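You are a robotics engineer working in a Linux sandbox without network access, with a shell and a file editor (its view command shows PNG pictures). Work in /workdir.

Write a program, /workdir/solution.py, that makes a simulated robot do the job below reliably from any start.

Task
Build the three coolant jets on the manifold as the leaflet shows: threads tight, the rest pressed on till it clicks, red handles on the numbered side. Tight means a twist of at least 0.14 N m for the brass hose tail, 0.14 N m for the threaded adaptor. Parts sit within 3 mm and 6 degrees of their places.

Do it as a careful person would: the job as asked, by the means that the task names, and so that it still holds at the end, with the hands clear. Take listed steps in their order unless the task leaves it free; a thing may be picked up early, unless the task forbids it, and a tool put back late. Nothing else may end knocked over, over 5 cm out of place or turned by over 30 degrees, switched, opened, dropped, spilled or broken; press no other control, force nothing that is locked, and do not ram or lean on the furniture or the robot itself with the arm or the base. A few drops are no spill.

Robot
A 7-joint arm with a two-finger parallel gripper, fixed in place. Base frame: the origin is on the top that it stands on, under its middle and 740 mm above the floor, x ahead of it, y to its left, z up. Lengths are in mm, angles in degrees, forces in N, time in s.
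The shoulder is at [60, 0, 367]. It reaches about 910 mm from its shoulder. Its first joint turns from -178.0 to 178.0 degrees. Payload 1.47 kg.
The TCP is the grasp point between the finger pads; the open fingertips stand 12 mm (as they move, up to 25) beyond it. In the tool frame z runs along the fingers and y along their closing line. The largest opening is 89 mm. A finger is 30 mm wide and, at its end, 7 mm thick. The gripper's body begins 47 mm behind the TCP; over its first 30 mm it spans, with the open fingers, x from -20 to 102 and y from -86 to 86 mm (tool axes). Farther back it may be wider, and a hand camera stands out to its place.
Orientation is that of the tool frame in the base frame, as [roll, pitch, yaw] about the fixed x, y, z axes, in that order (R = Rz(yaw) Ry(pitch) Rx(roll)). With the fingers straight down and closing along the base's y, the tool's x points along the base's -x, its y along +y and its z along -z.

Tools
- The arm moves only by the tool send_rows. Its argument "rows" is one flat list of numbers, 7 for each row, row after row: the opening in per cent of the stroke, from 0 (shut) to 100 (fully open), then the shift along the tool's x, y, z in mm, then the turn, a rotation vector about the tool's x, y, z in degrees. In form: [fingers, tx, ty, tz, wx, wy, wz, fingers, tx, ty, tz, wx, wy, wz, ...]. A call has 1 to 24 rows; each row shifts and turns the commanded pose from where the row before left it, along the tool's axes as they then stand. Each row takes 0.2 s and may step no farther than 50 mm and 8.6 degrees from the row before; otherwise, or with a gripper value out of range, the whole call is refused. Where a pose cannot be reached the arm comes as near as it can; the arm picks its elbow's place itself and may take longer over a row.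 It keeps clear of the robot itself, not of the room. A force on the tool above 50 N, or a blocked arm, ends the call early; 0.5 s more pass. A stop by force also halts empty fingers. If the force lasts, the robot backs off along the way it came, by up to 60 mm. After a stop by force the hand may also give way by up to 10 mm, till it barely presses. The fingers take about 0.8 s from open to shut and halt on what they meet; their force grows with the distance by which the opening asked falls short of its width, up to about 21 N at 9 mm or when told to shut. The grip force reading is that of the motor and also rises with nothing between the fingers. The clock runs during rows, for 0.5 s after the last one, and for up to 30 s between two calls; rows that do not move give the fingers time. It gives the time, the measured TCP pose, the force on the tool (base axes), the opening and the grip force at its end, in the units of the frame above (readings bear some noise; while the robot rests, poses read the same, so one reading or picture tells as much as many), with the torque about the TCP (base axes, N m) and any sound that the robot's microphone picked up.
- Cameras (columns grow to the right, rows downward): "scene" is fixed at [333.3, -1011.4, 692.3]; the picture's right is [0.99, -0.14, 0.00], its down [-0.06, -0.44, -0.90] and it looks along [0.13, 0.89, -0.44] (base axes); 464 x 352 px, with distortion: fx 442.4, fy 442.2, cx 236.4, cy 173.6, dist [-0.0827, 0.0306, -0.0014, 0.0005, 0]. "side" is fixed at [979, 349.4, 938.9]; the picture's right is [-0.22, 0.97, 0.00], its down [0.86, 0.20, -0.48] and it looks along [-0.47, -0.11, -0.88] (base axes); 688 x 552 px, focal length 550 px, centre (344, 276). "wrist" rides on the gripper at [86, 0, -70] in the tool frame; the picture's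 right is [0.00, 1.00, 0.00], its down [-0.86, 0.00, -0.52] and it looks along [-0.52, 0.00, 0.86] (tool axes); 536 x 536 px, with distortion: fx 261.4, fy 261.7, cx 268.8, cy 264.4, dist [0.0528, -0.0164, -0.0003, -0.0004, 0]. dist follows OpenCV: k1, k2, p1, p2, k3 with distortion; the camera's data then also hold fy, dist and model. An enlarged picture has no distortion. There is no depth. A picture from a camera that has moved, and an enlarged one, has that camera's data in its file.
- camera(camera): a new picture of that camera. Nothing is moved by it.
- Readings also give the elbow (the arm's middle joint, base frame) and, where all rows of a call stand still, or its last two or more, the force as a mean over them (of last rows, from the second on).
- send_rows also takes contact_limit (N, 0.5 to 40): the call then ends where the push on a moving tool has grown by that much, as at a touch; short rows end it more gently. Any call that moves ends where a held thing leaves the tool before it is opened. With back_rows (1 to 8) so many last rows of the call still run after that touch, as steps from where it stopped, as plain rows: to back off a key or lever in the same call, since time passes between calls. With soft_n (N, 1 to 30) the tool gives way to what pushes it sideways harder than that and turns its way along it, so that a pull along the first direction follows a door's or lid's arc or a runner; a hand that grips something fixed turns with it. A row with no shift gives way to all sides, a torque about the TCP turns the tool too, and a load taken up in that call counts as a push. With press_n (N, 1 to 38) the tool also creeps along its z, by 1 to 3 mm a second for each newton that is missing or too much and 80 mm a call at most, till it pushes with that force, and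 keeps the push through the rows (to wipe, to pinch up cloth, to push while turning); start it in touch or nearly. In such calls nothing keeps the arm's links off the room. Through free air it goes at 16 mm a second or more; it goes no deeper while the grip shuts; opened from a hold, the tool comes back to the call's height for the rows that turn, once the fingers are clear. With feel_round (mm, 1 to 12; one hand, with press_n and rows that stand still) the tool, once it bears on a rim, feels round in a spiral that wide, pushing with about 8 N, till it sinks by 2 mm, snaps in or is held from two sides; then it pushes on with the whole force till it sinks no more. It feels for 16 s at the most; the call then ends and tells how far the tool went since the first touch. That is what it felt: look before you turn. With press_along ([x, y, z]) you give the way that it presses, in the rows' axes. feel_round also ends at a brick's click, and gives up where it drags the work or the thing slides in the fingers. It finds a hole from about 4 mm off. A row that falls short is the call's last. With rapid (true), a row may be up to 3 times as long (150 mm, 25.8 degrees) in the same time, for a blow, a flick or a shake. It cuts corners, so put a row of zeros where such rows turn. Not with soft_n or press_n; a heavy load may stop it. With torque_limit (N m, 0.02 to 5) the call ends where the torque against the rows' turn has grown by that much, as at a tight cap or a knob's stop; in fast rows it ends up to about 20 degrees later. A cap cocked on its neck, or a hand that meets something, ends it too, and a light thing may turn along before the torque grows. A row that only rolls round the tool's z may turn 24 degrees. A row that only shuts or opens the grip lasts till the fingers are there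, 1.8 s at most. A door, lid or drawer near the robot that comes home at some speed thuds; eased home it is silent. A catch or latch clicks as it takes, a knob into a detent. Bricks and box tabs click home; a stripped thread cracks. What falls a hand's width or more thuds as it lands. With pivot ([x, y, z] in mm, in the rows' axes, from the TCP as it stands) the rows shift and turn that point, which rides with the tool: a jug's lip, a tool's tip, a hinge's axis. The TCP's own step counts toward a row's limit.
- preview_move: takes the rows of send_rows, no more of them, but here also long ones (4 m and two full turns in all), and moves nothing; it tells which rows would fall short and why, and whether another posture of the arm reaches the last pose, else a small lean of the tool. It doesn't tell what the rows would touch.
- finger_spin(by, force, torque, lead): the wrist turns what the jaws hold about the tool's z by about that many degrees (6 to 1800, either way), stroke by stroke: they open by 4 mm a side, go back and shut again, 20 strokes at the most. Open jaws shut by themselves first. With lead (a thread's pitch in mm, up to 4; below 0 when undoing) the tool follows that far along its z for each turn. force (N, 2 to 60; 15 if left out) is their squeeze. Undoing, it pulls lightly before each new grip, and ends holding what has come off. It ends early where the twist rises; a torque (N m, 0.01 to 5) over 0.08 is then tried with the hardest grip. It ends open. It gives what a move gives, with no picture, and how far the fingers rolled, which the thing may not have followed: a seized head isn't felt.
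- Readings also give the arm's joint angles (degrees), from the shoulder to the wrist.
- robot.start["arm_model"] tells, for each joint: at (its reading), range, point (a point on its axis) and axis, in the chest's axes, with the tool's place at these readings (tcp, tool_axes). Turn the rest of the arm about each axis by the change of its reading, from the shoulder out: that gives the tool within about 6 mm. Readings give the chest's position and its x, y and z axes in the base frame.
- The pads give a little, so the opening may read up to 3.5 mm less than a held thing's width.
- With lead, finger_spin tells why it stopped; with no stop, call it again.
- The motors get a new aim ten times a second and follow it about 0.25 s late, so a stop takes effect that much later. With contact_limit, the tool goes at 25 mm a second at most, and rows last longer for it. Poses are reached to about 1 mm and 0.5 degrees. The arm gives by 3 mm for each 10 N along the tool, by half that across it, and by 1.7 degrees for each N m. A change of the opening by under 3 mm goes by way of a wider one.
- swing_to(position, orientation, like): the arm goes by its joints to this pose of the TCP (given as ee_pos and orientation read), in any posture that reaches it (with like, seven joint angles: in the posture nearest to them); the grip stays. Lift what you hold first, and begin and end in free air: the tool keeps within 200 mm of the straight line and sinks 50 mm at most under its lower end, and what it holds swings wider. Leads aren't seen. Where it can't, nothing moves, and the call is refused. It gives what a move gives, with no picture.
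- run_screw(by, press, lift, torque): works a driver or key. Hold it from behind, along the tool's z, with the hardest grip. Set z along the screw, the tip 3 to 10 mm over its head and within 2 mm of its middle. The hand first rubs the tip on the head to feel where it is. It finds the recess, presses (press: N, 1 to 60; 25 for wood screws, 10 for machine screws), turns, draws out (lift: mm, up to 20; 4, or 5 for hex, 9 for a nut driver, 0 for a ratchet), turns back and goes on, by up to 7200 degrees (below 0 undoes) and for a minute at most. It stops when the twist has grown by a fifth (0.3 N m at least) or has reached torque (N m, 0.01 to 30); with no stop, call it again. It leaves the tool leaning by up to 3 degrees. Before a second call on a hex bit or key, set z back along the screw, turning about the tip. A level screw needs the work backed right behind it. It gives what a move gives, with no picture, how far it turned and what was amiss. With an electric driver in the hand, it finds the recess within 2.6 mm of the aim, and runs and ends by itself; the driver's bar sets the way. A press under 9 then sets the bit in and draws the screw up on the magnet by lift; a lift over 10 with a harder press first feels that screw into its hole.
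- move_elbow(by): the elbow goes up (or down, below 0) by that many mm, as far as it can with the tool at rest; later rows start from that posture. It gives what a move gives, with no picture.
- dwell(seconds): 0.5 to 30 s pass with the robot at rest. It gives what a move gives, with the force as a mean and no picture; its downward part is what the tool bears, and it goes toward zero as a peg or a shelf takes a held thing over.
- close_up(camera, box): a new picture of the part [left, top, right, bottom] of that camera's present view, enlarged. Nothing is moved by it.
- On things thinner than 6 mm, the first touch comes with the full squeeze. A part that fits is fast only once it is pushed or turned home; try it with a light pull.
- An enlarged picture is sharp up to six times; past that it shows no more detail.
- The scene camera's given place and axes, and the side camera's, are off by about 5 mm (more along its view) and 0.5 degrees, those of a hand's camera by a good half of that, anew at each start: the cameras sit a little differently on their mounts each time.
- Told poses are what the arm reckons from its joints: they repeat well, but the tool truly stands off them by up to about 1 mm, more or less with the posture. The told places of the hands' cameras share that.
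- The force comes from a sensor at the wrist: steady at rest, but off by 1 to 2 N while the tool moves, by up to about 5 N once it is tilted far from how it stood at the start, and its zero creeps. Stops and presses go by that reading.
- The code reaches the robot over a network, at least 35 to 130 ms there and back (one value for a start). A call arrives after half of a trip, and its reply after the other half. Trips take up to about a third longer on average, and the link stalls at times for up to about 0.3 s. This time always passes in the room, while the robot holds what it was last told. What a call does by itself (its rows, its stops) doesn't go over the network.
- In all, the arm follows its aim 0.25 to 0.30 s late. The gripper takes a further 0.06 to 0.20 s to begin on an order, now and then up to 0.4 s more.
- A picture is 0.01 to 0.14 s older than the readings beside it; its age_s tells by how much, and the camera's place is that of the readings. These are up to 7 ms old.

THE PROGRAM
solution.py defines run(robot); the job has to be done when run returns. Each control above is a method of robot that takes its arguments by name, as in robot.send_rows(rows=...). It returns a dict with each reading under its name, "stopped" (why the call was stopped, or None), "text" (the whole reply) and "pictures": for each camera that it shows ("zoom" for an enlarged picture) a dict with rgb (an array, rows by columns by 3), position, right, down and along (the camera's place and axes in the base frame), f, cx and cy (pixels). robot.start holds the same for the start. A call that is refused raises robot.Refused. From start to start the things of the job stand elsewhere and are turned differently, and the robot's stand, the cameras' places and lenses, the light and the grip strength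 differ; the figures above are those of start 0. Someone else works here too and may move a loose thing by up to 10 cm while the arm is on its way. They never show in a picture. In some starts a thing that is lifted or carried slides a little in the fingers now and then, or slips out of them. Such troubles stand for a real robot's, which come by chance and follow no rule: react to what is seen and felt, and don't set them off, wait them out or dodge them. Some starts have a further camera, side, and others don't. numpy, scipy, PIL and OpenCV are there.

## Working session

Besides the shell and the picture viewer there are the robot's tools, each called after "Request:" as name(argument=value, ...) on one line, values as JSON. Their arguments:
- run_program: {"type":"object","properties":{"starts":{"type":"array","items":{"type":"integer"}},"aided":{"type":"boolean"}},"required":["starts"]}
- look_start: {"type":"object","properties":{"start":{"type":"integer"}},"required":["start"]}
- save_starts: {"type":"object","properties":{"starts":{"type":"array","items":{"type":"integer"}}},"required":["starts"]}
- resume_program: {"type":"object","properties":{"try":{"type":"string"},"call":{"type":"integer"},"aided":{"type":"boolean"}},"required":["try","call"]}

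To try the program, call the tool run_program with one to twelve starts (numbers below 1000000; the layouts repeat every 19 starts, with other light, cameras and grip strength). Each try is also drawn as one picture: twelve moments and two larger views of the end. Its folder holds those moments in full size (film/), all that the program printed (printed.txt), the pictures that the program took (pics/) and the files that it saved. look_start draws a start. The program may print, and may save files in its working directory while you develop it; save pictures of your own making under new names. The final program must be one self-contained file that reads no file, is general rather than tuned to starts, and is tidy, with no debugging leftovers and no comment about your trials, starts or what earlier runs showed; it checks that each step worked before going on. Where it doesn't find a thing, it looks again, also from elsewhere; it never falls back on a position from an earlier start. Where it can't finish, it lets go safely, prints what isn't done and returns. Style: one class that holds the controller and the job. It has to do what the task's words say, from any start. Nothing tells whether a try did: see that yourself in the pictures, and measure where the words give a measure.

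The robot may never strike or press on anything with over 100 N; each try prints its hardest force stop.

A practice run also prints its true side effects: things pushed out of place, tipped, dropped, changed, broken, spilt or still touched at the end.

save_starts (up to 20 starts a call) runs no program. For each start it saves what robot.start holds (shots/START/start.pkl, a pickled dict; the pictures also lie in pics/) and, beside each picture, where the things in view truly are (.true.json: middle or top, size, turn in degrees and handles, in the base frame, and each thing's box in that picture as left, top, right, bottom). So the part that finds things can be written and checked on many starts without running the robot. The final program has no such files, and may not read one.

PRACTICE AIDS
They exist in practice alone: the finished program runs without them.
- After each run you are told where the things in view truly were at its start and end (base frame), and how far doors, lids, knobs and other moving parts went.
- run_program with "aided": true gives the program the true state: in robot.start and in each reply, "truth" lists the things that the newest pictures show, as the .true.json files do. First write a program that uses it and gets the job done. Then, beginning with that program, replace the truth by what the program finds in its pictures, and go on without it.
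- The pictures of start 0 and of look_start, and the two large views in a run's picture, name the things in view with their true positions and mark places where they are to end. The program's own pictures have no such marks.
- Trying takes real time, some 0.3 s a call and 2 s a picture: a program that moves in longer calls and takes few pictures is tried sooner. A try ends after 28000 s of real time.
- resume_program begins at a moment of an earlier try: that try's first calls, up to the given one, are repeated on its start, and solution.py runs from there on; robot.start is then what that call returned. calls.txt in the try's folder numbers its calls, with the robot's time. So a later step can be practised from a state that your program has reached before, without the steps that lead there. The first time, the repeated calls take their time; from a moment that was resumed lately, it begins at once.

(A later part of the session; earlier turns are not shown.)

```bash
cd /workdir; cat dev/src/50_control.py; cat dev/src/40_arm.py
```

```text
class JetBuilder:
    """Moves the arm, looks, and builds the jets."""

    def __init__(self, robot):
        self.robot = robot
        self.state = robot.start
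        self.commanded = self.tcp, self.axes
        self.opening = 100.0
        self.clicks = self.pops = 0
        told = robot.start["arm_model"]
        self.model = Record(at=np.array(told["at"]), points=np.array(told["point"]), axes=unit(np.array(told["axis"])),
                            limits=np.array(told["range"]) + [4, -4], tcp=np.array(told["tcp"]),
                            tool=Rotation.from_matrix(np.array(told["tool_axes"]).T).as_matrix(),
                            chest=np.array(robot.start["chest position"], float))
        self.model.limits[3, 1] = min(self.model.limits[3, 1], MOST_BEND)
        self.shoulder = self.model.chest + self.model.points[0]
        self.lens = make_view(robot.start["pictures"]["wrist"])
        self.mount = Record(place=(self.lens.eye - self.tcp) @ self.axes, axes=self.axes.T @ self.lens.axes)
        self.mount_error = np.zeros(6)
        self.skins = {}
        self.fixtures = []
        self.bounds = []
        self.manifold = self.strip = self.leaflet = None
        self.loose = []
        self.ports = []
        self.grips = {form.name: grips_of(form) for form, _ in STEPS}
        self.bench = None
        self.held = None
        self.failed, self.misses = [], 0

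    # Moving

    @property
    def tcp(self):
        return np.array(self.state["ee_pos"], float)

    @property
    def axes(self):
        return Rotation.from_euler("xyz", self.state["orientation"], degrees=True).as_matrix()

    @property
    def force(self):
        return np.array(self.state["ft_force"], float)

    @property
    def joints(self):
        return np.array(self.state["joint angles"], float)

    @property
    def pose(self):
        yaw = heading(self.axes[:, 1]) - 90
        tilt = np.degrees(np.arctan2(-self.axes[:, 2] @ level(yaw), -self.axes[2, 2]))
        expected = self.bearing(self.tcp) + 180 - self.joints[6]
        return np.r_[self.tcp, expected + wrap(yaw - expected), tilt]

    @property
    def holding(self):
        return self.state["finger_gap"] > 7

    def bearing(self, place):
        return heading(place[..., :3] - self.shoulder)

    def radius(self, place):
        return length(place[..., :2] - self.shoulder[:2])

    def call(self, control, **arguments):
        try:
            reply = getattr(self.robot, control)(**arguments)
        except self.robot.Refused as refusal:
            self.commanded = self.tcp, self.axes
            raise Setback(f"{control} was refused: {refusal}") from refusal
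        if "ee_pos" in reply:
            self.state = reply
            if reply["stopped"] or "out of reach" in reply["text"] or "press_n" in arguments or control != "send_rows":
                self.commanded = self.tcp, self.axes
        heard = " ".join(line for line in reply["text"].splitlines() if line.startswith("heard"))
        self.clicks += heard.count("snap")
        self.pops += heard.count("pop")
        return reply

    def rows(self, poses):
        (place, axes), rows = self.commanded, []
        for pose, following in zip(poses, tool_axes(poses)):
            spin = Rotation.from_matrix(axes.T @ following).as_rotvec(degrees=True)
            rows.append([self.opening, *((pose[:3] - place) @ axes), *spin])
            place, axes = pose[:3], following
        return rows

    def send(self, rows, **options):
        """Sends rows in as many calls as it takes; gives the reason if they were stopped."""
        for first in range(0, len(rows), 24):
            reply = self.call("send_rows", rows=[float(v) for row in rows[first:first + 24] for v in row], **options)
            if reply["stopped"]:
                return reply["stopped"]
        return None

    def still(self, count=1):
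        return [[self.opening, 0, 0, 0, 0, 0, 0]] * count

    def move(self, *poses, step=42.0, **options):
        """Goes through poses in straight lines; gives the reason if it was stopped."""
        poses = np.array([self.pose, *poses])
        poses[1:, 3] -= 360 * round((poses[1, 3] - poses[0, 3]) / 360)
        stopped = self.send(self.rows(in_steps(poses, step, 6.5)) + self.still(2), **options)
        if not stopped:
            self.reckon(poses[-1])
        if self.held and not self.holding:
            raise Setback(f"the {self.held.form.name} slipped out of the fingers")
        return stopped

    def reckon(self, goal):
        """Rows count from the commanded pose: draws the notion of it toward the reading, unless the tool is pushed."""
        axes = tool_axes(goal)
        shift, spin = self.tcp - goal[:3], Rotation.from_matrix(self.axes @ axes.T).as_rotvec(degrees=True)
        pushed = abs(self.force[2]) > 4
        share = 1.0 if length(shift) > 2 + 6 * pushed or length(spin) > 1.5 else 0.3 * (not pushed)
        self.commanded = goal[:3] + share * shift, rotvec(share * spin) @ axes

    def reach(self, *poses, within=2.0, **options):
        """Goes through poses where nothing is to be met, and makes up for a small miss of the last one."""
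        for last in (False, False, True):
            stopped = self.move(*poses, **options)
            miss, askew = length(self.tcp - poses[-1][:3]), length(wrap(self.pose[3:] - poses[-1][3:]))
            if stopped or miss > (3 if last else 12) or askew > (3 if last else 12):
                raise Setback(f"the hand was stopped: {stopped or 'it fell short'}")
            if miss < within and askew < 1.5:
                return
            poses = poses[-1:]

    def nudge(self, shift):
        """Shifts the commanded pose a little, whatever the tool bears on."""
        place, axes = self.commanded
        self.commanded = place + shift, axes
        self.send([[self.opening, *(shift @ axes), 0, 0, 0]] + self.still())

    def set_gap(self, gap):
        self.opening = float(np.clip(100 * gap / STROKE, 0, 100))
        self.send(self.still())

    # Planning ways

    @property
    def built(self):
        return [part for port in self.ports for part in port.parts]

    def obstacles(self, without=()):
        things = [thing for thing in self.loose + self.built if not any(thing is other for other in without)]
        return STAND + self.fixtures + self.bounds + [body for thing in things for body in solids_of(thing)]

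    def hand_points(self, gap, load=None):
        """Points on the hand, and on what it holds, in the tool frame."""
        gap = round(gap)
        if gap not in self.skins:
            self.skins[gap] = skin(hand_boxes(gap))
        if load is None:
            return self.skins[gap]
        return np.vstack([self.skins[gap], points_of(load)[::3]])

    def arm_clears(self, poses, solids):
        """Whether the arm can follow poses from where it is, with its links clear or at least no worse off than now."""
        beyond = np.maximum(self.model.limits[:, 0] - self.joints, self.joints - self.model.limits[:, 1])
        track = follow(self.model, self.joints, poses, slack=np.maximum(beyond + 1.5, 0))
        if track is None:
            return False
        points = np.vstack([[arm_frames(self.model, self.joints)[0] + self.model.chest], track[1]])
        links = points[:, 5, None] + (points[:, 3] - points[:, 5])[:, None] * np.linspace(0, 1, 7)[:, None]
        room = np.c_[distances(links, solids, cap=60), links[..., 2].min(1) - 8]
        elbow = (points[:, 3] - self.shoulder)[:, :2]
        ahead = level(self.bearing(np.vstack([self.pose, poses])))[:, :2]
        astray = length(elbow - ahead * np.maximum((elbow * ahead).sum(1), 0)[:, None])
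        return (room >= np.minimum(52, room[0] - 2)).all() and astray.max() < max(ELBOW_ROOM, astray[0] + 15)

    def nearest_yaws(self, pose):
        """The pose with its yaw counted in the ways that the last joint may allow."""
        facing = self.bearing(pose) + 180
        offset = wrap(pose[3] - facing)
        offsets = [offset] + ([offset - 360 * np.sign(offset)] if abs(offset) > 150 else [])
        return [np.r_[pose[:3], facing + each, pose[4]] for each in offsets]

    def ways(self, start, goal):
        """Ways from start to goal as lists of poses, the low and direct ones first."""
        def at(pose, z, radius=None):
            place = pose[:3] if radius is None else self.shoulder + level(self.bearing(pose)) * radius
            return np.r_[place[:2], z, pose[3:]]

        yield [start, goal]
        lowest = max(start[2], goal[2])
        for z in [lowest] + [z for z in (130, 170, 220, 280, 350, 430) if z > lowest + 15]:
            yield [start, at(start, z), at(goal, z), goal]
            first, last = (at(pose, z, np.clip(self.radius(pose), 310, 580)) for pose in (start, goal))
            middle = at((first + last) / 2, z, (self.radius(first) + self.radius(last)) / 2)
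            yield [start, at(start, z), first, middle, last, at(goal, z), goal]
            yield [start, first, middle, last, goal]
            if abs(goal[4] - start[4]) > 30:
                yield [start, at(start, z), first, np.r_[middle[:4], 0], np.r_[last[:4], 0], at(goal, z), goal]

    def route(self, goal, onward, margin=14.0):
        """A clear way to a pose, from which the arm can also go on to another."""
        start, solids = self.pose, self.obstacles()
        points = self.hand_points(self.state["finger_gap"], self.held)
        floor = min(TRAVEL_FLOOR, lowest(points, start), lowest(points, goal)) - 4
        for goal in self.nearest_yaws(goal):
            last = [] if onward is None else [np.r_[onward[:3], goal[3] + wrap(onward[3] - goal[3]), onward[4]]]
            ends = distances(carried(points, np.array([start, goal])), solids, margin)
            needed = ends.min(0) - 2 * (ends.min(0) > 2.5) - 0.01
            tries = 0
            for way in self.ways(start, goal):
                clouds = carried(points, in_steps(np.array(way), 20.0, 10.0))
                if clouds[..., 2].min() < floor or (distances(clouds, solids, margin) < needed).any():
                    continue
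                if self.arm_clears(in_steps(np.array(way + last), 25.0, 10.0), solids):
                    if self.allowed(way[1:] + last):
                        return way[1:]
                    tries += 1
                    if tries == 2:
                        break
        return None

    def allowed(self, poses):
        """Asks the robot whether it can follow these poses from where it is."""
        dense = in_steps(np.array([self.pose, *poses]), 400.0, 45.0)[:24]
        reply = self.call("preview_move", rows=[float(v) for row in self.rows(dense) for v in row])
        return "would fall short" not in reply["text"]

    def plain_joints(self, pose):
        """Joint angles for a pose with the elbow up, or None if that does not reach it."""
        bearing = self.bearing(pose)
        seed = np.array([bearing, 10.0, 0, 110, 0, 60, wrap(bearing + 180 - pose[3])])
        track = follow(self.model, seed, pose[None], rounds=14)
        return None if track is None else track[0][0]

    def rise(self, height):
        """Takes the hand up toward a height, and if it can, away from the arm's own column."""
        start = self.pose
        outward = [np.r_[self.shoulder + max(self.radius(start), 360) * level(self.bearing(start) + by), start[3] + by, start[4]]
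                   for by in (0, -25, 25, -50, 50)]
        for z in np.linspace(height, start[2], 4)[:3] if start[2] < height - 10 else ():
            if any(self.go(np.r_[pose[:2], z, pose[3:]]) for pose in [*outward, start]):
                break

    def take_posture(self, bearing):
        """Rises well clear of the work and swings into the elbow-up posture."""
        self.rise(max([200] + [part.foot[2] + 170 for part in self.built]))
        pose = np.r_[(self.shoulder + 400 * level(bearing))[:2], 340, bearing + 180, 10]
        self.call("swing_to", position=pose[:3].tolist(), like=self.plain_joints(pose).tolist(),
                  orientation=Rotation.from_matrix(tool_axes(pose)).as_euler("xyz", degrees=True).tolist())

    def untwist(self):
        """Takes the elbow-up posture again if the arm has wound itself out of it."""
        if abs(self.joints[2]) > 28 or abs(self.joints[4]) > 60:
            self.take_posture(self.bearing(self.manifold.foot))

    def go(self, goal, onward=None):
        """Travels to a pose if there is a clear way; tells whether there was."""
        way = self.route(goal, onward) if self.plain_joints(goal) is not None else None
        if way:
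            self.reach(self.pose, *way, step=28 if self.held else 42)
        return bool(way)

    # Looking

    @property
    def screens(self):
        """The solids that may hide something."""
        return STAND + self.fixtures + [solids_of(part)[0] for part in self.built]

    def eye_at(self, pose):
        return pose[:3] + tool_axes(pose) @ self.mount.place

    def aim(self, view, error):
        """Sets a hand-camera view's place from the tool's and the mount's error."""
        view.eye = view.tcp + view.tool @ (self.mount.place + error[:3])
        view.axes = view.tool @ rotvec(error[3:]) @ self.mount.axes
        return view

    def snap(self, target, half, fingers=True):
        """An enlarged picture of what lies round a point, by the hand's camera from where it is."""
        lens = self.aim(Record(**vars(self.lens), tcp=self.tcp, tool=self.axes), self.mount_error)
        rim = project(lens, target + level(np.arange(0, 360, 30)) * half)
        size = min(lens.rgb.shape[:2])
        side = np.clip(np.ptp(rim, axis=0).max(), size / 6, size)
        corner = np.clip((rim.min(0) + rim.max(0) - side) / 2, 0, np.array(lens.rgb.shape[1::-1]) - side)
        reply = self.call("close_up", camera="wrist", box=[int(v) for v in (*corner, *(corner + side))])
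        view = make_view(reply["pictures"]["zoom"])
        view.tcp, view.tool = self.tcp, self.axes
        self.aim(view, self.mount_error)
        view.free = np.ones(view.rgb.shape[:2], np.float32)
        boxes = hand_boxes(self.state["finger_gap"])
        for box in np.vstack([boxes[:1], boxes[6:]]) if fingers else boxes[:1]:
            corners = np.stack(np.meshgrid(*box.T), -1).reshape(-1, 3) @ view.tool.T + view.tcp
            cv2.fillConvexPoly(view.free, cv2.convexHull(project(view, corners).astype(np.int32)), 0)
        return view

    def look(self, target, half, distance, yaws=None, tilts=(13, 0, 28, -15, 45), ahead=13.0):
        """Brings the camera over a point, which it then sees so far ahead of the tool's line, and takes a picture."""
        if yaws is None:
            yaws = self.bearing(target) + 180 + np.array([0, 45, -45, 90, -90])
        solids, points = self.obstacles(), self.hand_points(self.state["finger_gap"], self.held)
        for tilt in tilts:
            for yaw in yaws:
                pose = np.array([0, 0, 0, yaw, tilt], float)
                sight = np.array([-np.sin(np.radians(ahead)), 0, np.cos(np.radians(ahead))])
                pose[:3] = target - tool_axes(pose) @ (sight * distance + self.mount.place)
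                if (lowest(points, pose) > TRAVEL_FLOOR and distances(carried(points, pose[None]), solids).min() > 20
                        and not blocked(self.eye_at(pose), target[None], self.screens)[0] and self.go(pose)):
                    return self.snap(target, half)
        return None


# The arm and what is in its way

def arm_frames(model, joints):
    """Joint points, joint axes, and the tool's place and axes, from the chest, at these angles."""
    axes, shift = np.eye(3), np.zeros(3)
    points, lines = [], []
    for point, line, step in zip(model.points, model.axes, rotvec(model.axes * (joints - model.at)[:, None])):
        points.append(axes @ point + shift)
        lines.append(axes @ line)
        shift = shift + axes @ (point - step @ point)
        axes = axes @ step
    return np.array(points), np.array(lines), axes @ model.tcp + shift, axes @ model.tool


def follow(model, joints, poses, rounds=8, slack=0.0):
    """The joint angles and joint points along poses, by least joint motion; None if out of reach."""
    track, (low, high) = [], model.limits.T
    for place, axes in zip(poses[:, :3] - model.chest, tool_axes(poses)):
        for attempt in range(rounds + 1):
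            points, lines, tcp, tool = arm_frames(model, joints)
            error = np.r_[(place - tcp) / 300, Rotation.from_matrix(axes @ tool.T).as_rotvec()]
            if length(error) < 0.004:
                break
            if attempt == rounds:
                return None
            jacobian = np.vstack([np.cross(lines, tcp - points).T / 300, lines.T])
            step = jacobian.T @ np.linalg.solve(jacobian @ jacobian.T + 4e-4 * np.eye(6), error)
            joints = joints + np.degrees(step / max(1.0, abs(step).max() / 0.4))
        if (joints < low - slack).any() or (joints > high + slack).any():
            return None
        track.append((joints, points + model.chest))
    return np.array([joints for joints, _ in track]), np.array([points for _, points in track])


def in_steps(poses, step=45.0, angle=8.0):
    """The poses after the first, with more between them so that no step is longer than given."""
    dense = []
    for start, end in zip(poses[:-1], poses[1:]):
        change = end - start
        count = int(np.ceil(max(length(change[:3]) / step, length(change[3:]) / angle, 1e-6)))
        dense.extend(start + change * (k + 1) / count for k in range(count))
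    return np.array(dense)


def hand_boxes(gap):
    """Boxes (low corner, high corner) in the tool frame that enclose the hand at this opening."""
    tip = FINGERTIP - 55 + np.sqrt(55 ** 2 - (gap / 2 - 8.2) ** 2) + 0.2
    boxes = [((-22, -52, -90), (30, 52, -47)), ((-36, -52, -150), (36, 52, -90)),
             ((-58, -19, -127), (-34, 19, -88)), ((70, -15, -108), (106, 15, -60)),
             ((30, -6, -130), (80, 6, -95)), ((-40, -40, -290), (40, 40, -150))]
    for side in (1, -1):
        for half, out, low, high in ((15, 7, -13, 0), (15, 14, -42, -13), (16, 24, -55, -42), (9, 50, -85, -55)):
            inner, outer = sorted((side * gap / 2, side * (gap / 2 + out)))
            boxes.append(((-half, inner, tip + low), (half, outer, tip + high)))
    return np.array(boxes, float)


def skin(boxes):
    """Points on the faces of boxes, the closer together the nearer a box is to the fingertips."""
    points = []
    for low, high in boxes:
        counts = np.ceil((high - low) / np.interp(high[2], [-150, -90, 0], [30, 14, 8])).astype(int) + 1
        grid = np.stack(np.meshgrid(*map(np.linspace, low, high, counts)), -1).reshape(-1, 3)
        points.append(grid[(np.isclose(grid, low) | np.isclose(grid, high)).any(1)])
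    return np.vstack(points)


def solid(centre, half, axes=np.eye(3), radius=0.0, owner=None):
    """A box, widened all round its z by a radius."""
    centre, half = np.array(centre, float), np.array(half, float)
    extent = abs(axes) @ (half + [radius, radius, 0])
    return Record(centre=centre, half=half, axes=axes, radius=radius, owner=owner,
                  low=centre - extent, high=centre + extent)


def solids_of(thing):
    """Solids that enclose a thing."""
    form, solids = thing.form, []
    if len(form.profile):
        half = form.height / 2
        solids.append(solid(thing.foot + thing.axes[:, 2] * half, (0, 0, half), thing.axes,
                            form.profile[:, 1].max(), thing))
    for corners, low, high in form.prisms:
        first, last = np.r_[corners.min(0), low], np.r_[corners.max(0), high]
        centre, half = thing.foot + thing.axes @ (first + last) / 2, (last - first) / 2
        if len(corners) == 4:
            solids.append(solid(centre, half, thing.axes, 0, thing))
        else:
            solids.append(solid(centre, half * UP, thing.axes, length(corners).max(), thing))
    return solids


def corners_of(body):
    """Points whose hull is a solid, with more between its ends."""
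    rim = level(np.arange(0, 360, 22.5))
    rim = rim * body.radius + np.sign(rim.round(3)) * body.half
    return np.vstack([rim + UP * z for z in np.linspace(-1, 1, 9) * body.half[2]]) @ body.axes.T + body.centre


def distances(clouds, solids, cap=30.0):
    """The least distance from each cloud of points to each solid, up to a cap."""
    result = np.full((len(clouds), len(solids)), cap)
    low, high = clouds.min(1), clouds.max(1)
    for k, body in enumerate(solids):
        near = ((low < body.high + cap) & (high > body.low - cap)).all(1)
        if near.any():
            local = np.maximum(abs((clouds[near] - body.centre) @ body.axes) - body.half, 0)
            side = np.maximum(np.hypot(local[..., 0], local[..., 1]) - body.radius, 0)
            result[near, k] = np.minimum(np.hypot(side, local[..., 2]).min(1), cap)
    return result


def carried(points, poses):
    """Where points of the tool frame are at each pose."""
    return points @ np.swapaxes(tool_axes(poses), 1, 2) + poses[:, None, :3]


def grips_of(form):
    """Ways to hold a part that squeeze it squarely, the best first.

    A grip gives the part's foot in the tool frame and the tool's tilt at which the part is upright.
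    The direct ones are fit for mounting it; those that lay it can only move it on its side. One that
    takes a lying part by its ends gives the part's middle and the tool's own tilt instead.
    """
    along, across = np.meshgrid(np.arange(0.25, form.height, 0.5), np.arange(-12, 12.1))
    radius = np.interp(along, *form.profile.T)
    radius[threaded(form) & (along > 10) & (along < 21)] = 12.5
    half = np.sqrt(np.maximum(radius ** 2 - across ** 2, 0))
    grips = []
    for tilt in (0, 12, -12, 24, -24, 34, -34, 44, -42, 54, 60, *np.arange(0, form.lean + 1, 4) + MOST_TILT, 90, 106, 125, -90, -106):
        up, side = turn(1, -tilt) @ -UP, turn(1, -tilt)[:, 0] * (1 if tilt >= 0 else -1)
        corner = np.array([-15 if tilt >= 0 else 15, 0, FINGERTIP])
        lays = abs(tilt) > MOST_TILT + form.lean or tilt < LEAST_TILT
        for height in np.arange(-14, 30, 4) if lays else np.union1d(np.arange(2, 42, 4 if abs(tilt) < 60 else 2), form.grip):
            for offset in np.arange(-3, 22, 6) if abs(tilt) < 60 else np.arange(-15, 7, 1.0):
                foot = corner - up * height + side * offset
                x, z = (foot[k] + up[k] * along + side[k] * across for k in (0, 2))
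                beyond = np.maximum(abs(x) - 15, z - FINGERTIP)
                width = 2 * half[beyond < 1].max(initial=0)
                cover = -beyond[(across == 0) & (2 * half > width - 0.8)]
                if width > 12 and (cover > 1).sum() >= 5:
                    contact = np.clip(np.clip(cover, 0, 6).sum() / 12, 1.5, 10)
                    direct = tilt == 0 and height == form.grip and abs(foot[0]) < 7
                    cost = (10 * (not direct) + 10 * lays + abs(tilt) / 12 + (26 - width) / 6 + 6 / contact
                            + abs(height - form.grip) / 30 + abs(foot[0]) / 10 * (tilt == 0))
                    grips.append(Record(tilt=tilt, foot=foot, width=width, direct=direct, lays=lays, ends=False, cost=cost))
        for offset in (0, 4, -4, -8) if abs(tilt) < 55 else ():
            middle = corner + up * 9.5 + side * (max(0.0, 15 - 0.38 * abs(tilt)) + offset)
            grips.append(Record(tilt=tilt, middle=middle, width=form.height, direct=False, lays=True, ends=True,
                                cost=27 + abs(tilt) / 12 + abs(offset) / 4))
    return sorted(grips, key=lambda grip: grip.cost)


def grip_poses(part, grip):
    """The tool poses at which a grip takes a part as it stands or lies."""
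    axis, form, tilts = part.axes[:, 2], part.form, grip.tilt
    own = heading(part.axes[:, 0])
    if grip.ends:
        yaws = heading(axis) + np.array([] if standing(part) else [90, -90])
    elif not standing(part):
        yaws, tilts = heading(axis) + np.array([180, 0]), grip.tilt + np.array([-1, 1]) * lean_of(part)
    elif threaded(form):
        yaws = own + np.arange(30, 390, 60.0)
    elif form is VALVE and grip.direct:
        yaws = own + 90 + np.array([0, 8, -8, 15, -15])
    else:
        yaws = own + np.arange(0, 360, 15.0)
    poses = np.c_[np.zeros((len(yaws), 3)), yaws, np.broadcast_to(tilts, yaws.shape)]
    place, in_tool = (middle_of(part), grip.middle) if grip.ends else (part.foot, grip.foot)
    poses[:, :3] = place - tool_axes(poses) @ in_tool
    if grip.ends:
        poses[:, 2] += max(0.0, points_of(part)[:, 2].min() + 11.5 - place[2])
    return poses[(poses[:, 4] > LEAST_TILT - 4) & (poses[:, 4] <= MOST_TILT)]


def placing_pose(held, place, yaw):
    """The tool pose that stands a held part on a place, or lays it there if the tool can't tilt so far."""
    upright = np.degrees(np.arctan2(held.axes[0, 2], -held.axes[2, 2]))
    tilt, anchor = np.clip(upright, LEAST_TILT, MOST_TILT), held.foot
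    if abs(held.axes[1, 2]) > 0.7:
        tilt, anchor = held.tilt, middle_of(held)
    elif abs(upright - tilt) > held.form.lean + 5:
        tilt, anchor = upright - np.sign(upright) * LYING_LEAN, middle_of(held)
    pose = np.array([0, 0, 0, yaw, tilt])
    pose[:3] = np.r_[(place - tool_axes(pose) @ anchor)[:2], place[2] - lowest(points_of(held), pose)]
    return pose


def lowest(points, pose):
    return (points @ tool_axes(pose)[2]).min() + pose[2]


def hover_over(pose, points, slanted=False):
    """The pose from which to come in on a pose, straight down or along the fingers."""
    way = -tool_axes(pose)[:, 2] if slanted else UP
    return np.r_[pose[:3] + way / way[2] * max(TRAVEL_FLOOR - lowest(points, pose), 25), pose[3:]]


def blocked(eye, targets, solids):
    """Which targets a solid hides from an eye."""
    steps = np.r_[np.arange(12, 130, 9), np.arange(135, 420, 24)][:, None]
    steps = np.minimum(steps, length(eye - targets)[:, None, None])
    return distances(targets[:, None] + unit(eye - targets)[:, None] * steps, solids, 1.0).min(1) < 1


STAND = [solid((-5, 45, 80), (136, 176, 21)), solid((0, 0, 30), (0, 0, 30), radius=112),
         solid((60, 0, 108), (0, 0, 8), radius=66), solid((60, 0, 265), (0, 0, 165), radius=56),
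         solid((-95, 170, 600), (0, 0, 500), radius=45)]
```

```bash
cd /workdir; cat dev/src/70_job.py
```

```text
    # Picking up and putting down

    @staticmethod
    def in_world(held, view):
        return Record(form=held.form, foot=view.tcp + view.tool @ held.foot, axes=view.tool @ held.axes)

    def grasps(self, part, dearest=np.inf):
        """Ways to take a part that keep the hand clear of all else, the best first."""
        solids, screens = self.obstacles(without=[part]), self.screens
        handle = solids_of(part)[1:] if part.form is VALVE and standing(part) else []
        out_of_reach = set()
        for grip in self.grips[part.form.name]:
            if grip.cost > dearest or standing(part) and abs(grip.tilt) > 54:
                continue
            gap = grip.width + 17 + 4 * threaded(part.form) + 10 * (part.form is VALVE and not standing(part))
            shut, spread = self.hand_points(grip.width), self.hand_points(gap)
            poses = np.array([pose for pose in grip_poses(part, grip) if lowest(shut, pose) > 1.3
                              and tuple(pose[3:].round()) not in out_of_reach]).reshape(-1, 5)
            if not len(poses):
                continue
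            poses = poses[(distances(carried(spread, poses), solids).min(1) > 2.5)
                          & (distances(carried(shut, poses), handle).min(1, initial=9) > 2)]
            options = []
            for pose in poses:
                axes = tool_axes(pose)
                load = Record(form=part.form, foot=(part.foot - pose[:3]) @ axes, axes=axes.T @ part.axes)
                if not grip.lays and lowest(shut, placing_pose(load, np.zeros(3), 0)) < 1.3:
                    continue
                points = self.hand_points(gap, load)
                for slanted in (False, True)[:1 + (abs(pose[4]) > 5)]:
                    hover = hover_over(pose, points, slanted)
                    room = distances(carried(spread, np.linspace(hover, pose, 7)), solids).min()
                    if room > 2.5 and distances(carried(points_of(load), np.linspace(hover, pose, 4)[:3]), solids).min() > 2:
                        cost = (abs(wrap(self.bearing(pose) + 180 - pose[3])) / 60 - min(room, 9) / 2
                                + abs(wrap(pose[3] - self.pose[3])) / 90
                                + 5 * blocked(self.eye_at(hover), middle_of(part)[None], screens)[0]
                                + 12 * len(handle) * abs(load.axes[1, 1]))
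                        options.append(Record(grip=grip, gap=gap, pose=pose, hover=hover, cost=cost))
                        break
            for option in sorted(options, key=lambda option: option.cost):
                if self.plain_joints(option.pose) is None or self.plain_joints(option.hover) is None:
                    out_of_reach.add(tuple(option.pose[3:].round()))
                else:
                    yield option

    def approach(self, part, planned=None):
        """Brings the open hand over a part, and gives the grasp that is to follow.

        Grasps with the hand as in a planned one come first, those that have failed last.
        """
        alike = (grasp for grasp in self.grasps(part, planned.grip.cost + 3 if planned else 0)
                 if (abs(wrap(grasp.pose - planned.pose))[3:] < [31, 13]).all())
        untried = (grasp for grasp in self.grasps(part) if not self.has_failed(grasp.pose))
        for grasp in chain(islice(alike, 3), islice(untried, 40), islice(self.grasps(part), 10 * bool(self.failed))):
            if abs(self.state["finger_gap"] - grasp.gap) > 3:
                self.set_gap(grasp.gap)
            if self.go(grasp.hover, grasp.pose):
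                return grasp
        self.misses += 1
        raise Setback(f"no way was found to take a {part.form.name}", self.shove(part) if self.misses > 1 else part.foot)

    def has_failed(self, pose):
        return any((abs(wrap(pose - other)) < [20, 20, 20, 25, 12]).all() for other in self.failed)

    def shoves(self, part):
        """Ways to push a part toward open bench with the shut fingers, as first and last poses, the best first."""
        solids, shut, middle = self.obstacles(without=[part]), self.hand_points(0), middle_of(part)
        ways, steps = level(heading(self.manifold.axes[:, 0]) + np.arange(0, 360, 15)), np.arange(0, 161, 10)
        paths = middle + ways[:, None] * steps[:, None]
        room = distances(paths.reshape(-1, 1, 3), solids, 45).min(1).reshape(paths.shape[:2])
        free = np.logical_and.accumulate(room > min(room[0, 0], 14) - 3, axis=1) & (steps >= 30)
        worth = room - steps / 15 - self.awkwardness(paths) - 2 * np.maximum(self.off_bench(paths), 0) - 1e3 * ~free
        for k in np.argsort(-worth.max(1))[:free.any(1).sum()]:
            slides = np.r_[ways[k], 0, 0] * np.arange(-55, steps[worth[k].argmax()], 5)[:, None]
            for below, tilt, by in product((7, 3, -2), (0, 15, -15, 30, -30, 42, -42), (90, -90, 0, 180)):
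                pose = np.r_[middle, heading(ways[k]) + by, tilt]
                pose[:3] -= tool_axes(pose)[:, 2] * FINGERTIP
                track = raised(pose, max(middle[2] - below, 2.5) - lowest(shut, pose)) + slides
                touch = (distances(carried(shut, track[:12]), solids_of(part)).min(1) < 4).argmax()
                track = track[max(touch - 1, 0):]
                track = track[np.logical_and.accumulate(distances(carried(shut, track), solids).min(1) > 2)]
                if touch and len(track) > 6:
                    ends = np.vstack([np.linspace(hover_over(end, shut), end, 7) for end in track[[0, -1]]])
                    if distances(carried(shut, ends), solids).min() > 2 and not self.has_failed(track[0]):
                        yield track[0], track[-1]

    def shove(self, part):
        """Pushes a part that offers no grasp out of its corner; gives the place where it should then be."""
        self.set_gap(0)
        for first, last in islice(self.shoves(part), 40):
            if self.plain_joints(last) is not None and self.go(hover_over(first, self.hand_points(0)), first):
                self.failed.append(first)
                self.reach(first, step=10, contact_limit=5)
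                self.move(last, step=5, contact_limit=5)
                part.foot = part.foot + (self.tcp - first[:3]) * [1, 1, 0]
                self.move(np.r_[self.tcp - 3 * unit(last - first)[:3], last[3:]])
                break
        return part.foot

    def pick(self, part):
        """Takes a loose part, after a last look at it from close by; one that keeps showing from afar only is taken as seen."""
        self.untwist()
        grasp = self.approach(part)
        for _ in range(3):
            view = self.snap(middle_of(part), 60)
            self.notice(view)
            alike = [other for other in self.loose if other.form is part.form]
            found = min(alike, key=lambda other: length(middle_of(other) - middle_of(part)), default=None)
            if found is None or length(middle_of(found) - middle_of(part)) > 40:
                if len(self.failed) >= 3:
                    break
                self.failed.append(grasp.pose)
                raise Setback(f"a {part.form.name} is no longer where it was", part.foot)
            part, grasp = found, self.approach(found, grasp)
            if length(self.tcp - view.tcp) < 25 and (self.axes.T @ view.tool).trace() > 2.7:
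                break
        self.failed.append(grasp.pose)
        self.reach(grasp.pose, step=10, contact_limit=6)
        self.set_gap(0)
        if not self.holding or self.state["finger_gap"] > grasp.grip.width + 11:
            raise Setback(f"the fingers did not close on the {part.form.name}", part.foot)
        self.loose = [other for other in self.loose if other is not part]
        self.held = Record(form=part.form, foot=(part.foot - self.tcp) @ self.axes, axes=self.axes.T @ part.axes,
                           width=self.state["finger_gap"], tilt=grasp.pose[4], direct=grasp.grip.direct and standing(part))
        self.held.foot[1] -= middle_of(self.held)[1]
        self.reach(grasp.hover, step=20)
        self.failed, self.misses = [], 0

    def check_held(self, view):
        """Measures how the held part sits in the fingers; of fits that are nearly as good, the least moved one counts."""
        held, tool = self.held, view.tool
        told = self.in_world(held, view)
        middle, ray = middle_of(told), unit(middle_of(told) - view.eye)
        scale = scale_at(view, middle)
        turns = [tool[:, 1]] + [told.axes[:, 2]] * (held.form is VALVE)
        guesses = []
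        for tilt in (0, 10, -10, 20, -20, 35, -35, 50, -50, 70, -70, 90, -90):
            for depth in (0, 5, 10, -5):
                axes = rotvec(tool[:, 1] * tilt) @ told.axes
                foot = middle + ray * depth - axes[:, 2] * held.form.height / 2
                shift, score = match(view, contour(view, held.form, foot, axes), 0.5 * scale, 12 * scale)
                guesses.append((score, foot + view.axes[:, :2] @ shift / scale, axes))
        fits = [refine(view, held.form, foot, axes, tool.T, turns)
                for _, foot, axes in sorted(guesses, key=lambda guess: -guess[0])[:4]]
        unslid = refine(view, held.form, told.foot, told.axes, np.eye(3)[:2], turns)
        unslid = refine(view, held.form, unslid.foot, unslid.axes, tool.T, turns, reaches=(0.7, 0.5, 0.5))
        best = max(fits + [unslid], key=lambda fit: fit.score + 0.04 * (fit is unslid)
                   - 0.015 * length(middle_of(fit) - middle) - 0.12 * length(fit.axes[:, 2] - told.axes[:, 2]))
        if held.form is VALVE:
            turn_handle(view, best)
            best = refine(view, VALVE, best.foot, best.axes, tool.T, [tool[:, 1], best.axes[:, 2]], reaches=(1.2, 0.7, 0.5))
        if best.score > 0.35:
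            held.foot, held.axes = (best.foot - view.tcp) @ tool, tool.T @ best.axes
        return best.score

    def let_go(self):
        """Opens the fingers, and gives the part as they left it."""
        part = self.in_world(self.held, Record(tcp=self.tcp, tool=self.axes))
        gap, self.held = self.held.width + 16, None
        self.set_gap(gap)
        return part

    def off_bench(self, places):
        """How far places lie outside the area that is known to be bench."""
        return (places[..., :2] @ self.bench[:, :2].T + self.bench[:, 2]).max(-1)

    def awkwardness(self, places):
        """A cost for places that lie toward the bench's front edge or the arm's own column."""
        return (np.maximum(-self.on_manifold(places)[..., 1] - 60, 0) + np.maximum(340 - self.radius(places), 0)) / 4

    def free_places(self):
        """Places on the bench, between the things that stood on it, where a part is easy to take; the best first."""
        cells = np.stack(np.meshgrid(np.arange(-400, 401, 15), np.arange(-175, 201, 15), 0), -1).reshape(-1, 3)
        cells = cells @ self.manifold.axes.T + self.manifold.foot
        cells = cells[(self.off_bench(cells) < -5) & (self.radius(cells) > 270) & (self.radius(cells) < 660)]
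        room = distances(cells[:, None] + UP * np.array([[3], [30], [70]]), self.obstacles(), 70).min(1)
        room = np.minimum(room, np.min([length((cells - port.place)[:, :2]) for port in self.ports], 0) - 55)
        cost = length((cells - self.tcp)[:, :2]) / 15 + self.awkwardness(cells) - room
        return cells[room > 28][np.argsort(cost[room > 28])]

    def raised_places(self):
        """Free places between the holes of the strip and the block, where a far tilted hand is above the other parts."""
        places = np.array([thing.foot + thing.axes @ [(first[0] + second[0]) / 2, 0, first[1]]
                           for thing in filter(None, (self.strip, self.manifold))
                           for first, second in zip(thing.form.rings, thing.form.rings[1:])])
        return places[distances(places[:, None] + UP * np.array([[22], [45]]), self.obstacles()).min(1) > 20]

    def left_at(self, pose):
        """How the held part comes to rest when it is let go at a pose."""
        part = self.in_world(self.held, Record(tcp=pose[:3], tool=tool_axes(pose)))
        if part.axes[2, 2] > 0.7:
            part.foot[2], part.axes = self.ground(part.foot, 5), turn(2, heading(part.axes[:, 0]))
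        return part

    def handy(self, part, strictly):
        """Whether a part can be taken; strictly: for mounting if it stands, for standing it up if it lies."""
        grasp = next(self.grasps(part), None)
        if grasp is None or abs(wrap(self.bearing(part.foot) + 180 - grasp.pose[3])) > 140:
            return False
        return not strictly or (grasp.grip.direct if standing(part) else not grasp.grip.lays)

    def carry_to_free_place(self):
        """Brings the held part over a place from which it can be taken in a better grip; gives the place and the yaw."""
        places, turns = self.free_places(), np.array(sorted(range(-165, 166, 15), key=abs))
        for tried, step, least, strictly in ((places[:150:3], 30, 8, True), (self.raised_places(), 15, 6, True),
                                             (places[1::2], 15, 5, False)):
            for place in tried:
                for yaw in self.bearing(place) + 180 + turns[turns % step == 0]:
                    pose, hover, room = self.landing(place, yaw)
                    if room < least or self.plain_joints(pose) is None:
                        continue
                    left = self.left_at(pose)
                    if (standing(left) or not place[2]) and self.handy(left, strictly) and self.go(hover, pose):
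                        return place, yaw
        raise Setback(f"no free place was found for a {self.held.form.name}")

    def put_down(self):
        """Sets the held part down on the bench."""
        place, yaw = self.carry_to_free_place()
        view = self.snap(place + UP * 45, 75, fingers=False)
        self.check_held(view)
        self.notice(view)
        pose, hover, room = self.landing(place, yaw)
        if room < 3:
            raise Setback("the place chosen for a part is not free")
        self.reach(hover, raised(pose, 5), step=15)
        self.move(raised(pose, -0.5), step=1.0, contact_limit=3)
        self.loose.append(self.left_at(self.pose))
        self.let_go()
        self.reach(hover, step=15)

    def landing(self, foot, yaw, without=()):
        """The pose that sets the held part on a place, the pose over it, and the open hand's room to its sides."""
        pose, shut = placing_pose(self.held, foot, yaw), self.hand_points(self.held.width, self.held)
        pose[2] += max(0.0, foot[2] + 1.2 - lowest(self.hand_points(self.held.width), pose))
        hover = hover_over(pose, shut)
        clouds = carried(self.hand_points(self.held.width + 16), np.linspace(hover, pose, 6))
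        clouds[..., 2] = np.maximum(clouds[..., 2], foot[2] + 8.5)
        return pose, hover, distances(clouds, self.obstacles(without)).min()

    # Building

    @staticmethod
    def seat(port, below):
        """Where the foot of a part ends up that goes on top of so many others."""
        if not below:
            return port.place - UP * THREAD_DEPTH
        under = port.parts[below - 1]
        return under.foot + under.axes[:, 2] * (under.form.height - SNAP_DEPTH)

    def in_the_way(self, port, form):
        """A loose part that the fingers could touch while they work at a port."""
        tips = self.seat(port, len(port.parts)) + UP * (form.grip + FINGERTIP)
        clouds = carried(self.hand_points(41), np.array([[*tips, yaw, 0] for yaw in range(0, 360, 20)]))
        return next((part for part in self.loose if distances(clouds, solids_of(part)).min() < 2.5), None)

    def fetch(self, port, form):
        """Ends with a part of this shape in a grip fit for mounting it; tells whether there was one."""
        for _ in range(8):
            if self.held and not (self.held.form is form and self.held.direct):
                self.put_down()
            if self.held:
                return True
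            part = self.in_the_way(port, form)
            if part and part.form is not form:
                self.pick(part)
                continue
            if not any(other.form is form for other in self.loose):
                self.search(port.place)
            alike = [other for other in self.loose if other.form is form]
            if not alike:
                return False
            self.pick(part or min(alike, key=lambda other: length((other.foot - port.place)[:2])))
        raise Setback(f"no {form.name} could be taken in a grip fit for mounting")

    def mounting_yaws(self):
        along = heading(self.manifold.axes[:, 0])
        if self.held.form is VALVE:
            return [along - heading(tool_axes(placing_pose(self.held, np.zeros(3), 0)) @ self.held.axes[:, 0])]
        if threaded(self.held.form):
            return self.spinning_yaw(self.manifold.foot) + np.array([0, -30, 30, -60, 60, -90, -120, -150])
        return along + np.array([90, -90, 60, 120, -60, -120, 0, 180])

    def spinning_yaw(self, place):
        """The yaw from which the wrist's strokes swing evenly about the middle of its range."""
        return self.bearing(place) + 180 + SPIN_STROKE / 2

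    def carry_over(self, port, seat, height):
        """Brings the held part so high over its seat, if need be from a fresh posture; gives the hand's yaw."""
        for afresh in (False, True):
            if afresh:
                self.take_posture(self.bearing(seat))
            for yaw in self.mounting_yaws():
                pose, _, room = self.landing(seat, yaw, port.parts)
                if room > 1 and self.go(raised(pose, height), pose):
                    return yaw
        self.held.direct = False
        raise Setback(f"the {self.held.form.name} can't be brought to its place in this grip")

    def mount_on(self, port):
        """Sets the held part into its port or presses it onto its jet, and lets go of it."""
        form, seat = self.held.form, self.seat(port, len(port.parts))
        depth = THREAD_DEPTH if threaded(form) else SNAP_DEPTH
        yaw = self.carry_over(port, seat, depth + 26)
        view = self.snap(seat + UP * (depth + 14 + form.height / 2), 50, fingers=False)
        self.check_held(view)
        under = port.parts[-1] if port.parts else Record(form=PORT, foot=port.place, axes=np.eye(3))
        fit = refine(view, under.form, under.foot, under.axes, np.eye(3)[:2], [])
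        if fit.score > 0.45 and length(fit.foot - under.foot) < 4:
            seat = seat + fit.foot - under.foot
        pose = placing_pose(self.held, seat, self.mounting_yaws()[0] if form is VALVE else yaw)
        if abs(pose[4]) > 15:
            self.held.direct = False
            raise Setback(f"the {form.name} has turned in the fingers")
        self.reach(raised(pose, depth + 3), step=12, within=0.8)
        if threaded(form):
            self.set_in(pose)
        fast = not threaded(form) and self.push(pose[:3], 20)
        part = self.let_go()
        part.fast, part.turned = fast, 0.0
        port.parts.append(part)
        self.reach(raised(self.pose, form.height - form.grip + CLEARANCE), step=15)

    def set_in(self, seated):
        """Lowers a threaded part into its port till it rests on the thread."""
        resting = raised(seated, THREAD_DEPTH - THREAD_FREE)
        self.move(raised(resting, -1), step=1.5, contact_limit=4)
        if self.tcp[2] > resting[2] + 2.5:
            self.send(self.still(4), press_n=8, feel_round=4)
        if self.tcp[2] > resting[2] + 2.5:
            self.held.direct = False
            raise Setback(f"the {self.held.form.name} did not go into its port")

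    def push(self, home, hardest):
        """Pushes down toward a place till a part clicks; tells whether one did.

        A jet comes apart when it is bent, so the hand gives way to what it feels from the side.
        """
        clicks, slack = self.clicks, self.force
        for _ in range(40):
            felt = self.force - slack
            if self.clicks > clicks or felt[2] > hardest or self.tcp[2] < home[2] - 6:
                break
            sideways = 0.5 * felt + 0.4 * (home - self.tcp)
            down = (2.0 if felt[2] < 1.2 else 1.3) * np.clip(1.6 - 0.5 * length(felt[:2]), 0, 1)
            self.nudge(np.r_[sideways[:2], -down])
        self.nudge(self.tcp - 0.7 * UP - self.commanded[0])
        return self.clicks > clicks

    def hover_above(self, part, turned):
        """Brings the open hand right over a part on the manifold, turned by about so much."""
        place = part.foot + UP * (part.form.height + CLEARANCE + FINGERTIP)
        if turned or length(self.tcp - place) > 15:
            yaws = self.pose[3] + turned + np.array([0, -140, 40, -40, 100, -100, 180])
            if not any(self.go(np.r_[place, yaw, 0]) for yaw in yaws):
                raise Setback(f"no way was found to the {part.form.name} on the manifold")

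    def check_top(self, part, seat):
        """Measures the pose of the part that went on last, if need be from a second side; tells whether it is there."""
        turns = [UP] if threaded(part.form) else np.eye(3)[:2 + bool(part.form.symmetry)]
        for turned in (0, 70):
            self.hover_above(part, turned)
            view = self.snap(middle_of(part), 40)
            fits = []
            for rise in (0, 4, 8, 11):
                fit = fit_standing(view, part.form, seat + UP * rise, 3)
                for _ in range(2):
                    fit = refine(view, part.form, fit.foot, fit.axes, np.eye(3), turns)
                fits.append(fit)
            fit = max(fits, key=lambda fit: fit.score)
            if judge(view, fit) > 0.45:
                joint = fit.foot + fit.axes[:, 2] * JOINT
                ray = joint - view.eye
                part.foot = fit.foot - ray * ((joint - seat)[:2] @ ray[:2]) / (ray[:2] @ ray[:2])
                part.axes = fit.axes
                return True
        return False

    def close_in(self, part, gap, yaw):
        """Brings the open fingers down round a part on the manifold, at about this yaw; gives the height they came from."""
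        grip, height = self.grips[part.form.name][0], self.tcp[2]
        poses = grip_poses(part, grip)
        poses = poses[np.argsort(abs(wrap(poses[:, 3] - yaw)))][:3]
        if abs(wrap(poses[0, 3] - self.pose[3])) > 45:
            self.untwist()
        self.set_gap(gap)
        for pose in poses:
            pose[4] = np.degrees(np.arcsin(part.axes[:, 2] @ level(pose[3])))
            pose[:3] = part.foot - tool_axes(pose) @ grip.foot
            pose[:3] += tool_axes(pose)[:, 1] * (tool_axes(pose)[:, 1] @ (middle_of(part) - pose[:3]))
            if self.go(np.r_[pose[:2], height, pose[3:]], pose):
                self.reach(pose, step=10, contact_limit=6)
                return height
        raise Setback(f"no way was found to the {part.form.name} on the manifold")

    def tighten(self, part):
        """Screws a part in, quickly at first; tells whether the twist at the wrist rose to what is tight."""
        height = self.close_in(part, 38, self.spinning_yaw(part.foot))
        spread, slack = self.opening, self.state["ft_torque"][2]
        self.opening = 0.0

        def turning(by, step):
            return [[0, 0, 0, THREAD_LEAD * step / 360, 0, 0, step]] * round(by / step)

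        back = [[spread, 0, 0, 0, 0, 0, 0]] + [[spread, 0, 0, 0, 0, 0, -24]] * round(SPIN_STROKE / 24)
        for _ in range(12):
            step = 24 if part.turned + SPIN_STROKE < THREAD_TURN - 90 else 4
            if self.send(self.still() + turning(SPIN_STROKE, step) + back, torque_limit=0.08):
                break
            part.turned += SPIN_STROKE
        for _ in range(16):
            tight = self.state["ft_torque"][2] - slack > TIGHT
            if tight or self.send(turning(2.5, 2.5)):
                break
        self.set_gap(38)
        self.commanded = self.tcp, self.axes
        self.reach(np.r_[self.tcp[:2], height, self.pose[3], 0], step=15)
        return tight

    def press_top(self, part, rise):
        """Presses a perched part home with the shut fingers; tells whether it clicked."""
        above = self.pose
        touch = np.r_[part.foot + UP * (part.form.height + FINGERTIP), above[3], 0]
        self.set_gap(0)
        self.reach(raised(touch, 3), within=0.8)
        clicked = self.push(touch[:3] - UP * rise, 35)
        self.reach(raised(touch, 12))
        self.set_gap(42)
        self.reach(above)
        return clicked

    def twist(self, valve, askew):
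        """Turns a valve on its ball by so much."""
        height = self.close_in(valve, 42, heading(valve.axes[:, 0]) + 90)
        self.set_gap(0)
        self.move(self.pose + [0, 0, 0, askew, 0], step=2)
        self.set_gap(42)
        self.reach(np.r_[self.tcp[:2], height, self.pose[3], 0], step=15)

    def secure(self, port):
        """Checks the part that went on last, and works on it till it is fast and rightly turned; tells whether it is."""
        part, seat = port.parts[-1], self.seat(port, len(port.parts) - 1)
        for attempt in range(6):
            if self.pops:
                part.fast, self.pops = False, 0
            if not self.check_top(part, seat):
                if not part.fast:
                    port.parts.pop()
                    raise Setback(f"the {part.form.name} did not stay in its place", port.place)
                part.foot = seat
            rise = part.foot[2] - seat[2]
            askew = wrap(heading(self.manifold.axes[:, 0]) - heading(part.axes[:, 0])) * (part.form is VALVE)
            if threaded(part.form) and not (part.fast and rise < 2):
                part.fast = self.tighten(part)
            elif not part.fast:
                part.fast = self.press_top(part, rise)
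            elif abs(askew) > (3.5 if attempt < 3 else 6):
                self.twist(part, askew)
            else:
                upright = lean_of(part) < 7
                part.foot, part.axes = seat, turn(2, heading(part.axes[:, 0]))
                return upright
        return False

    def recover(self, port, form, place):
        """After a setback: backs away upward, and looks for what may have moved or fallen."""
        fell_in_place = False
        if self.held and not self.holding:
            part, self.held = self.in_world(self.held, Record(tcp=self.tcp, tool=self.axes)), None
            fell_in_place = part.form is form and length((part.foot - port.place)[:2]) < 12
            self.call("dwell", seconds=2)
        if self.holding and not (self.held or self.opening):
            self.set_gap(self.state["finger_gap"] + 16)
        rise = TRAVEL_FLOOR - lowest(self.hand_points(self.state["finger_gap"], self.held), self.pose)
        self.move(raised(self.pose, max(rise, 30)), step=15, contact_limit=10)
        if not self.held:
            self.set_gap(45)
        if fell_in_place:
            part.foot, part.fast, part.turned = self.seat(port, len(port.parts)), False, 0.0
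            port.parts.append(part)
        elif self.held:
            self.take_posture(self.bearing(self.manifold.foot))
        else:
            self.look_around(place)

    def look_around(self, place):
        """Looks at the bench round a place, and farther if a part is still lacking."""
        self.untwist()
        view = self.look(place * [1, 1, 0] + UP * (self.ground(place, 15) + 15), 150, 330)
        if view:
            self.notice(view)
        else:
            self.take_posture(self.bearing(self.manifold.foot))
        self.search(place)

    def add(self, port, form):
        """Adds one part to a port or its jet; tells whether it is fast there."""
        count, trouble = len(port.parts) + 1, None
        for _ in range(16):
            try:
                if trouble:
                    self.recover(port, form, trouble[1] if len(trouble) > 1 else self.tcp)
                if len(port.parts) < count:
                    if not self.fetch(port, form):
                        return False
                    self.mount_on(port)
                return self.secure(port)
            except Setback as setback:
                trouble = setback.args
                print(f"Trying again, as {trouble[0]}.")
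        return False

    def withdraw(self):
        """Sets down whatever the fingers still hold, and takes the hand well clear of the work."""
        try:
            if self.held and self.holding:
                self.put_down()
            self.held = None
            self.set_gap(45)
            self.move(raised(self.pose, 30), step=15, contact_limit=10)
            self.go(raised(self.pose, 70))
        except Setback as setback:
            print(f"The hand is not clear, as {setback.args[0]}.")

    def build(self):
        """Does the job step by step; gives what is left undone, if anything."""
        if not self.survey():
            return "everything, as the manifold was not found"
        for form, numbers in STEPS:
            for number in numbers:
                if not self.add(self.ports[number], form):
                    return f"the {form.name} at port {number or 'IN'}, and all that follows"
        return None

    def run(self):
        undone = self.build()
        self.withdraw()
        print(f"Not done: {undone}." if undone else "The three jets are built.")
```

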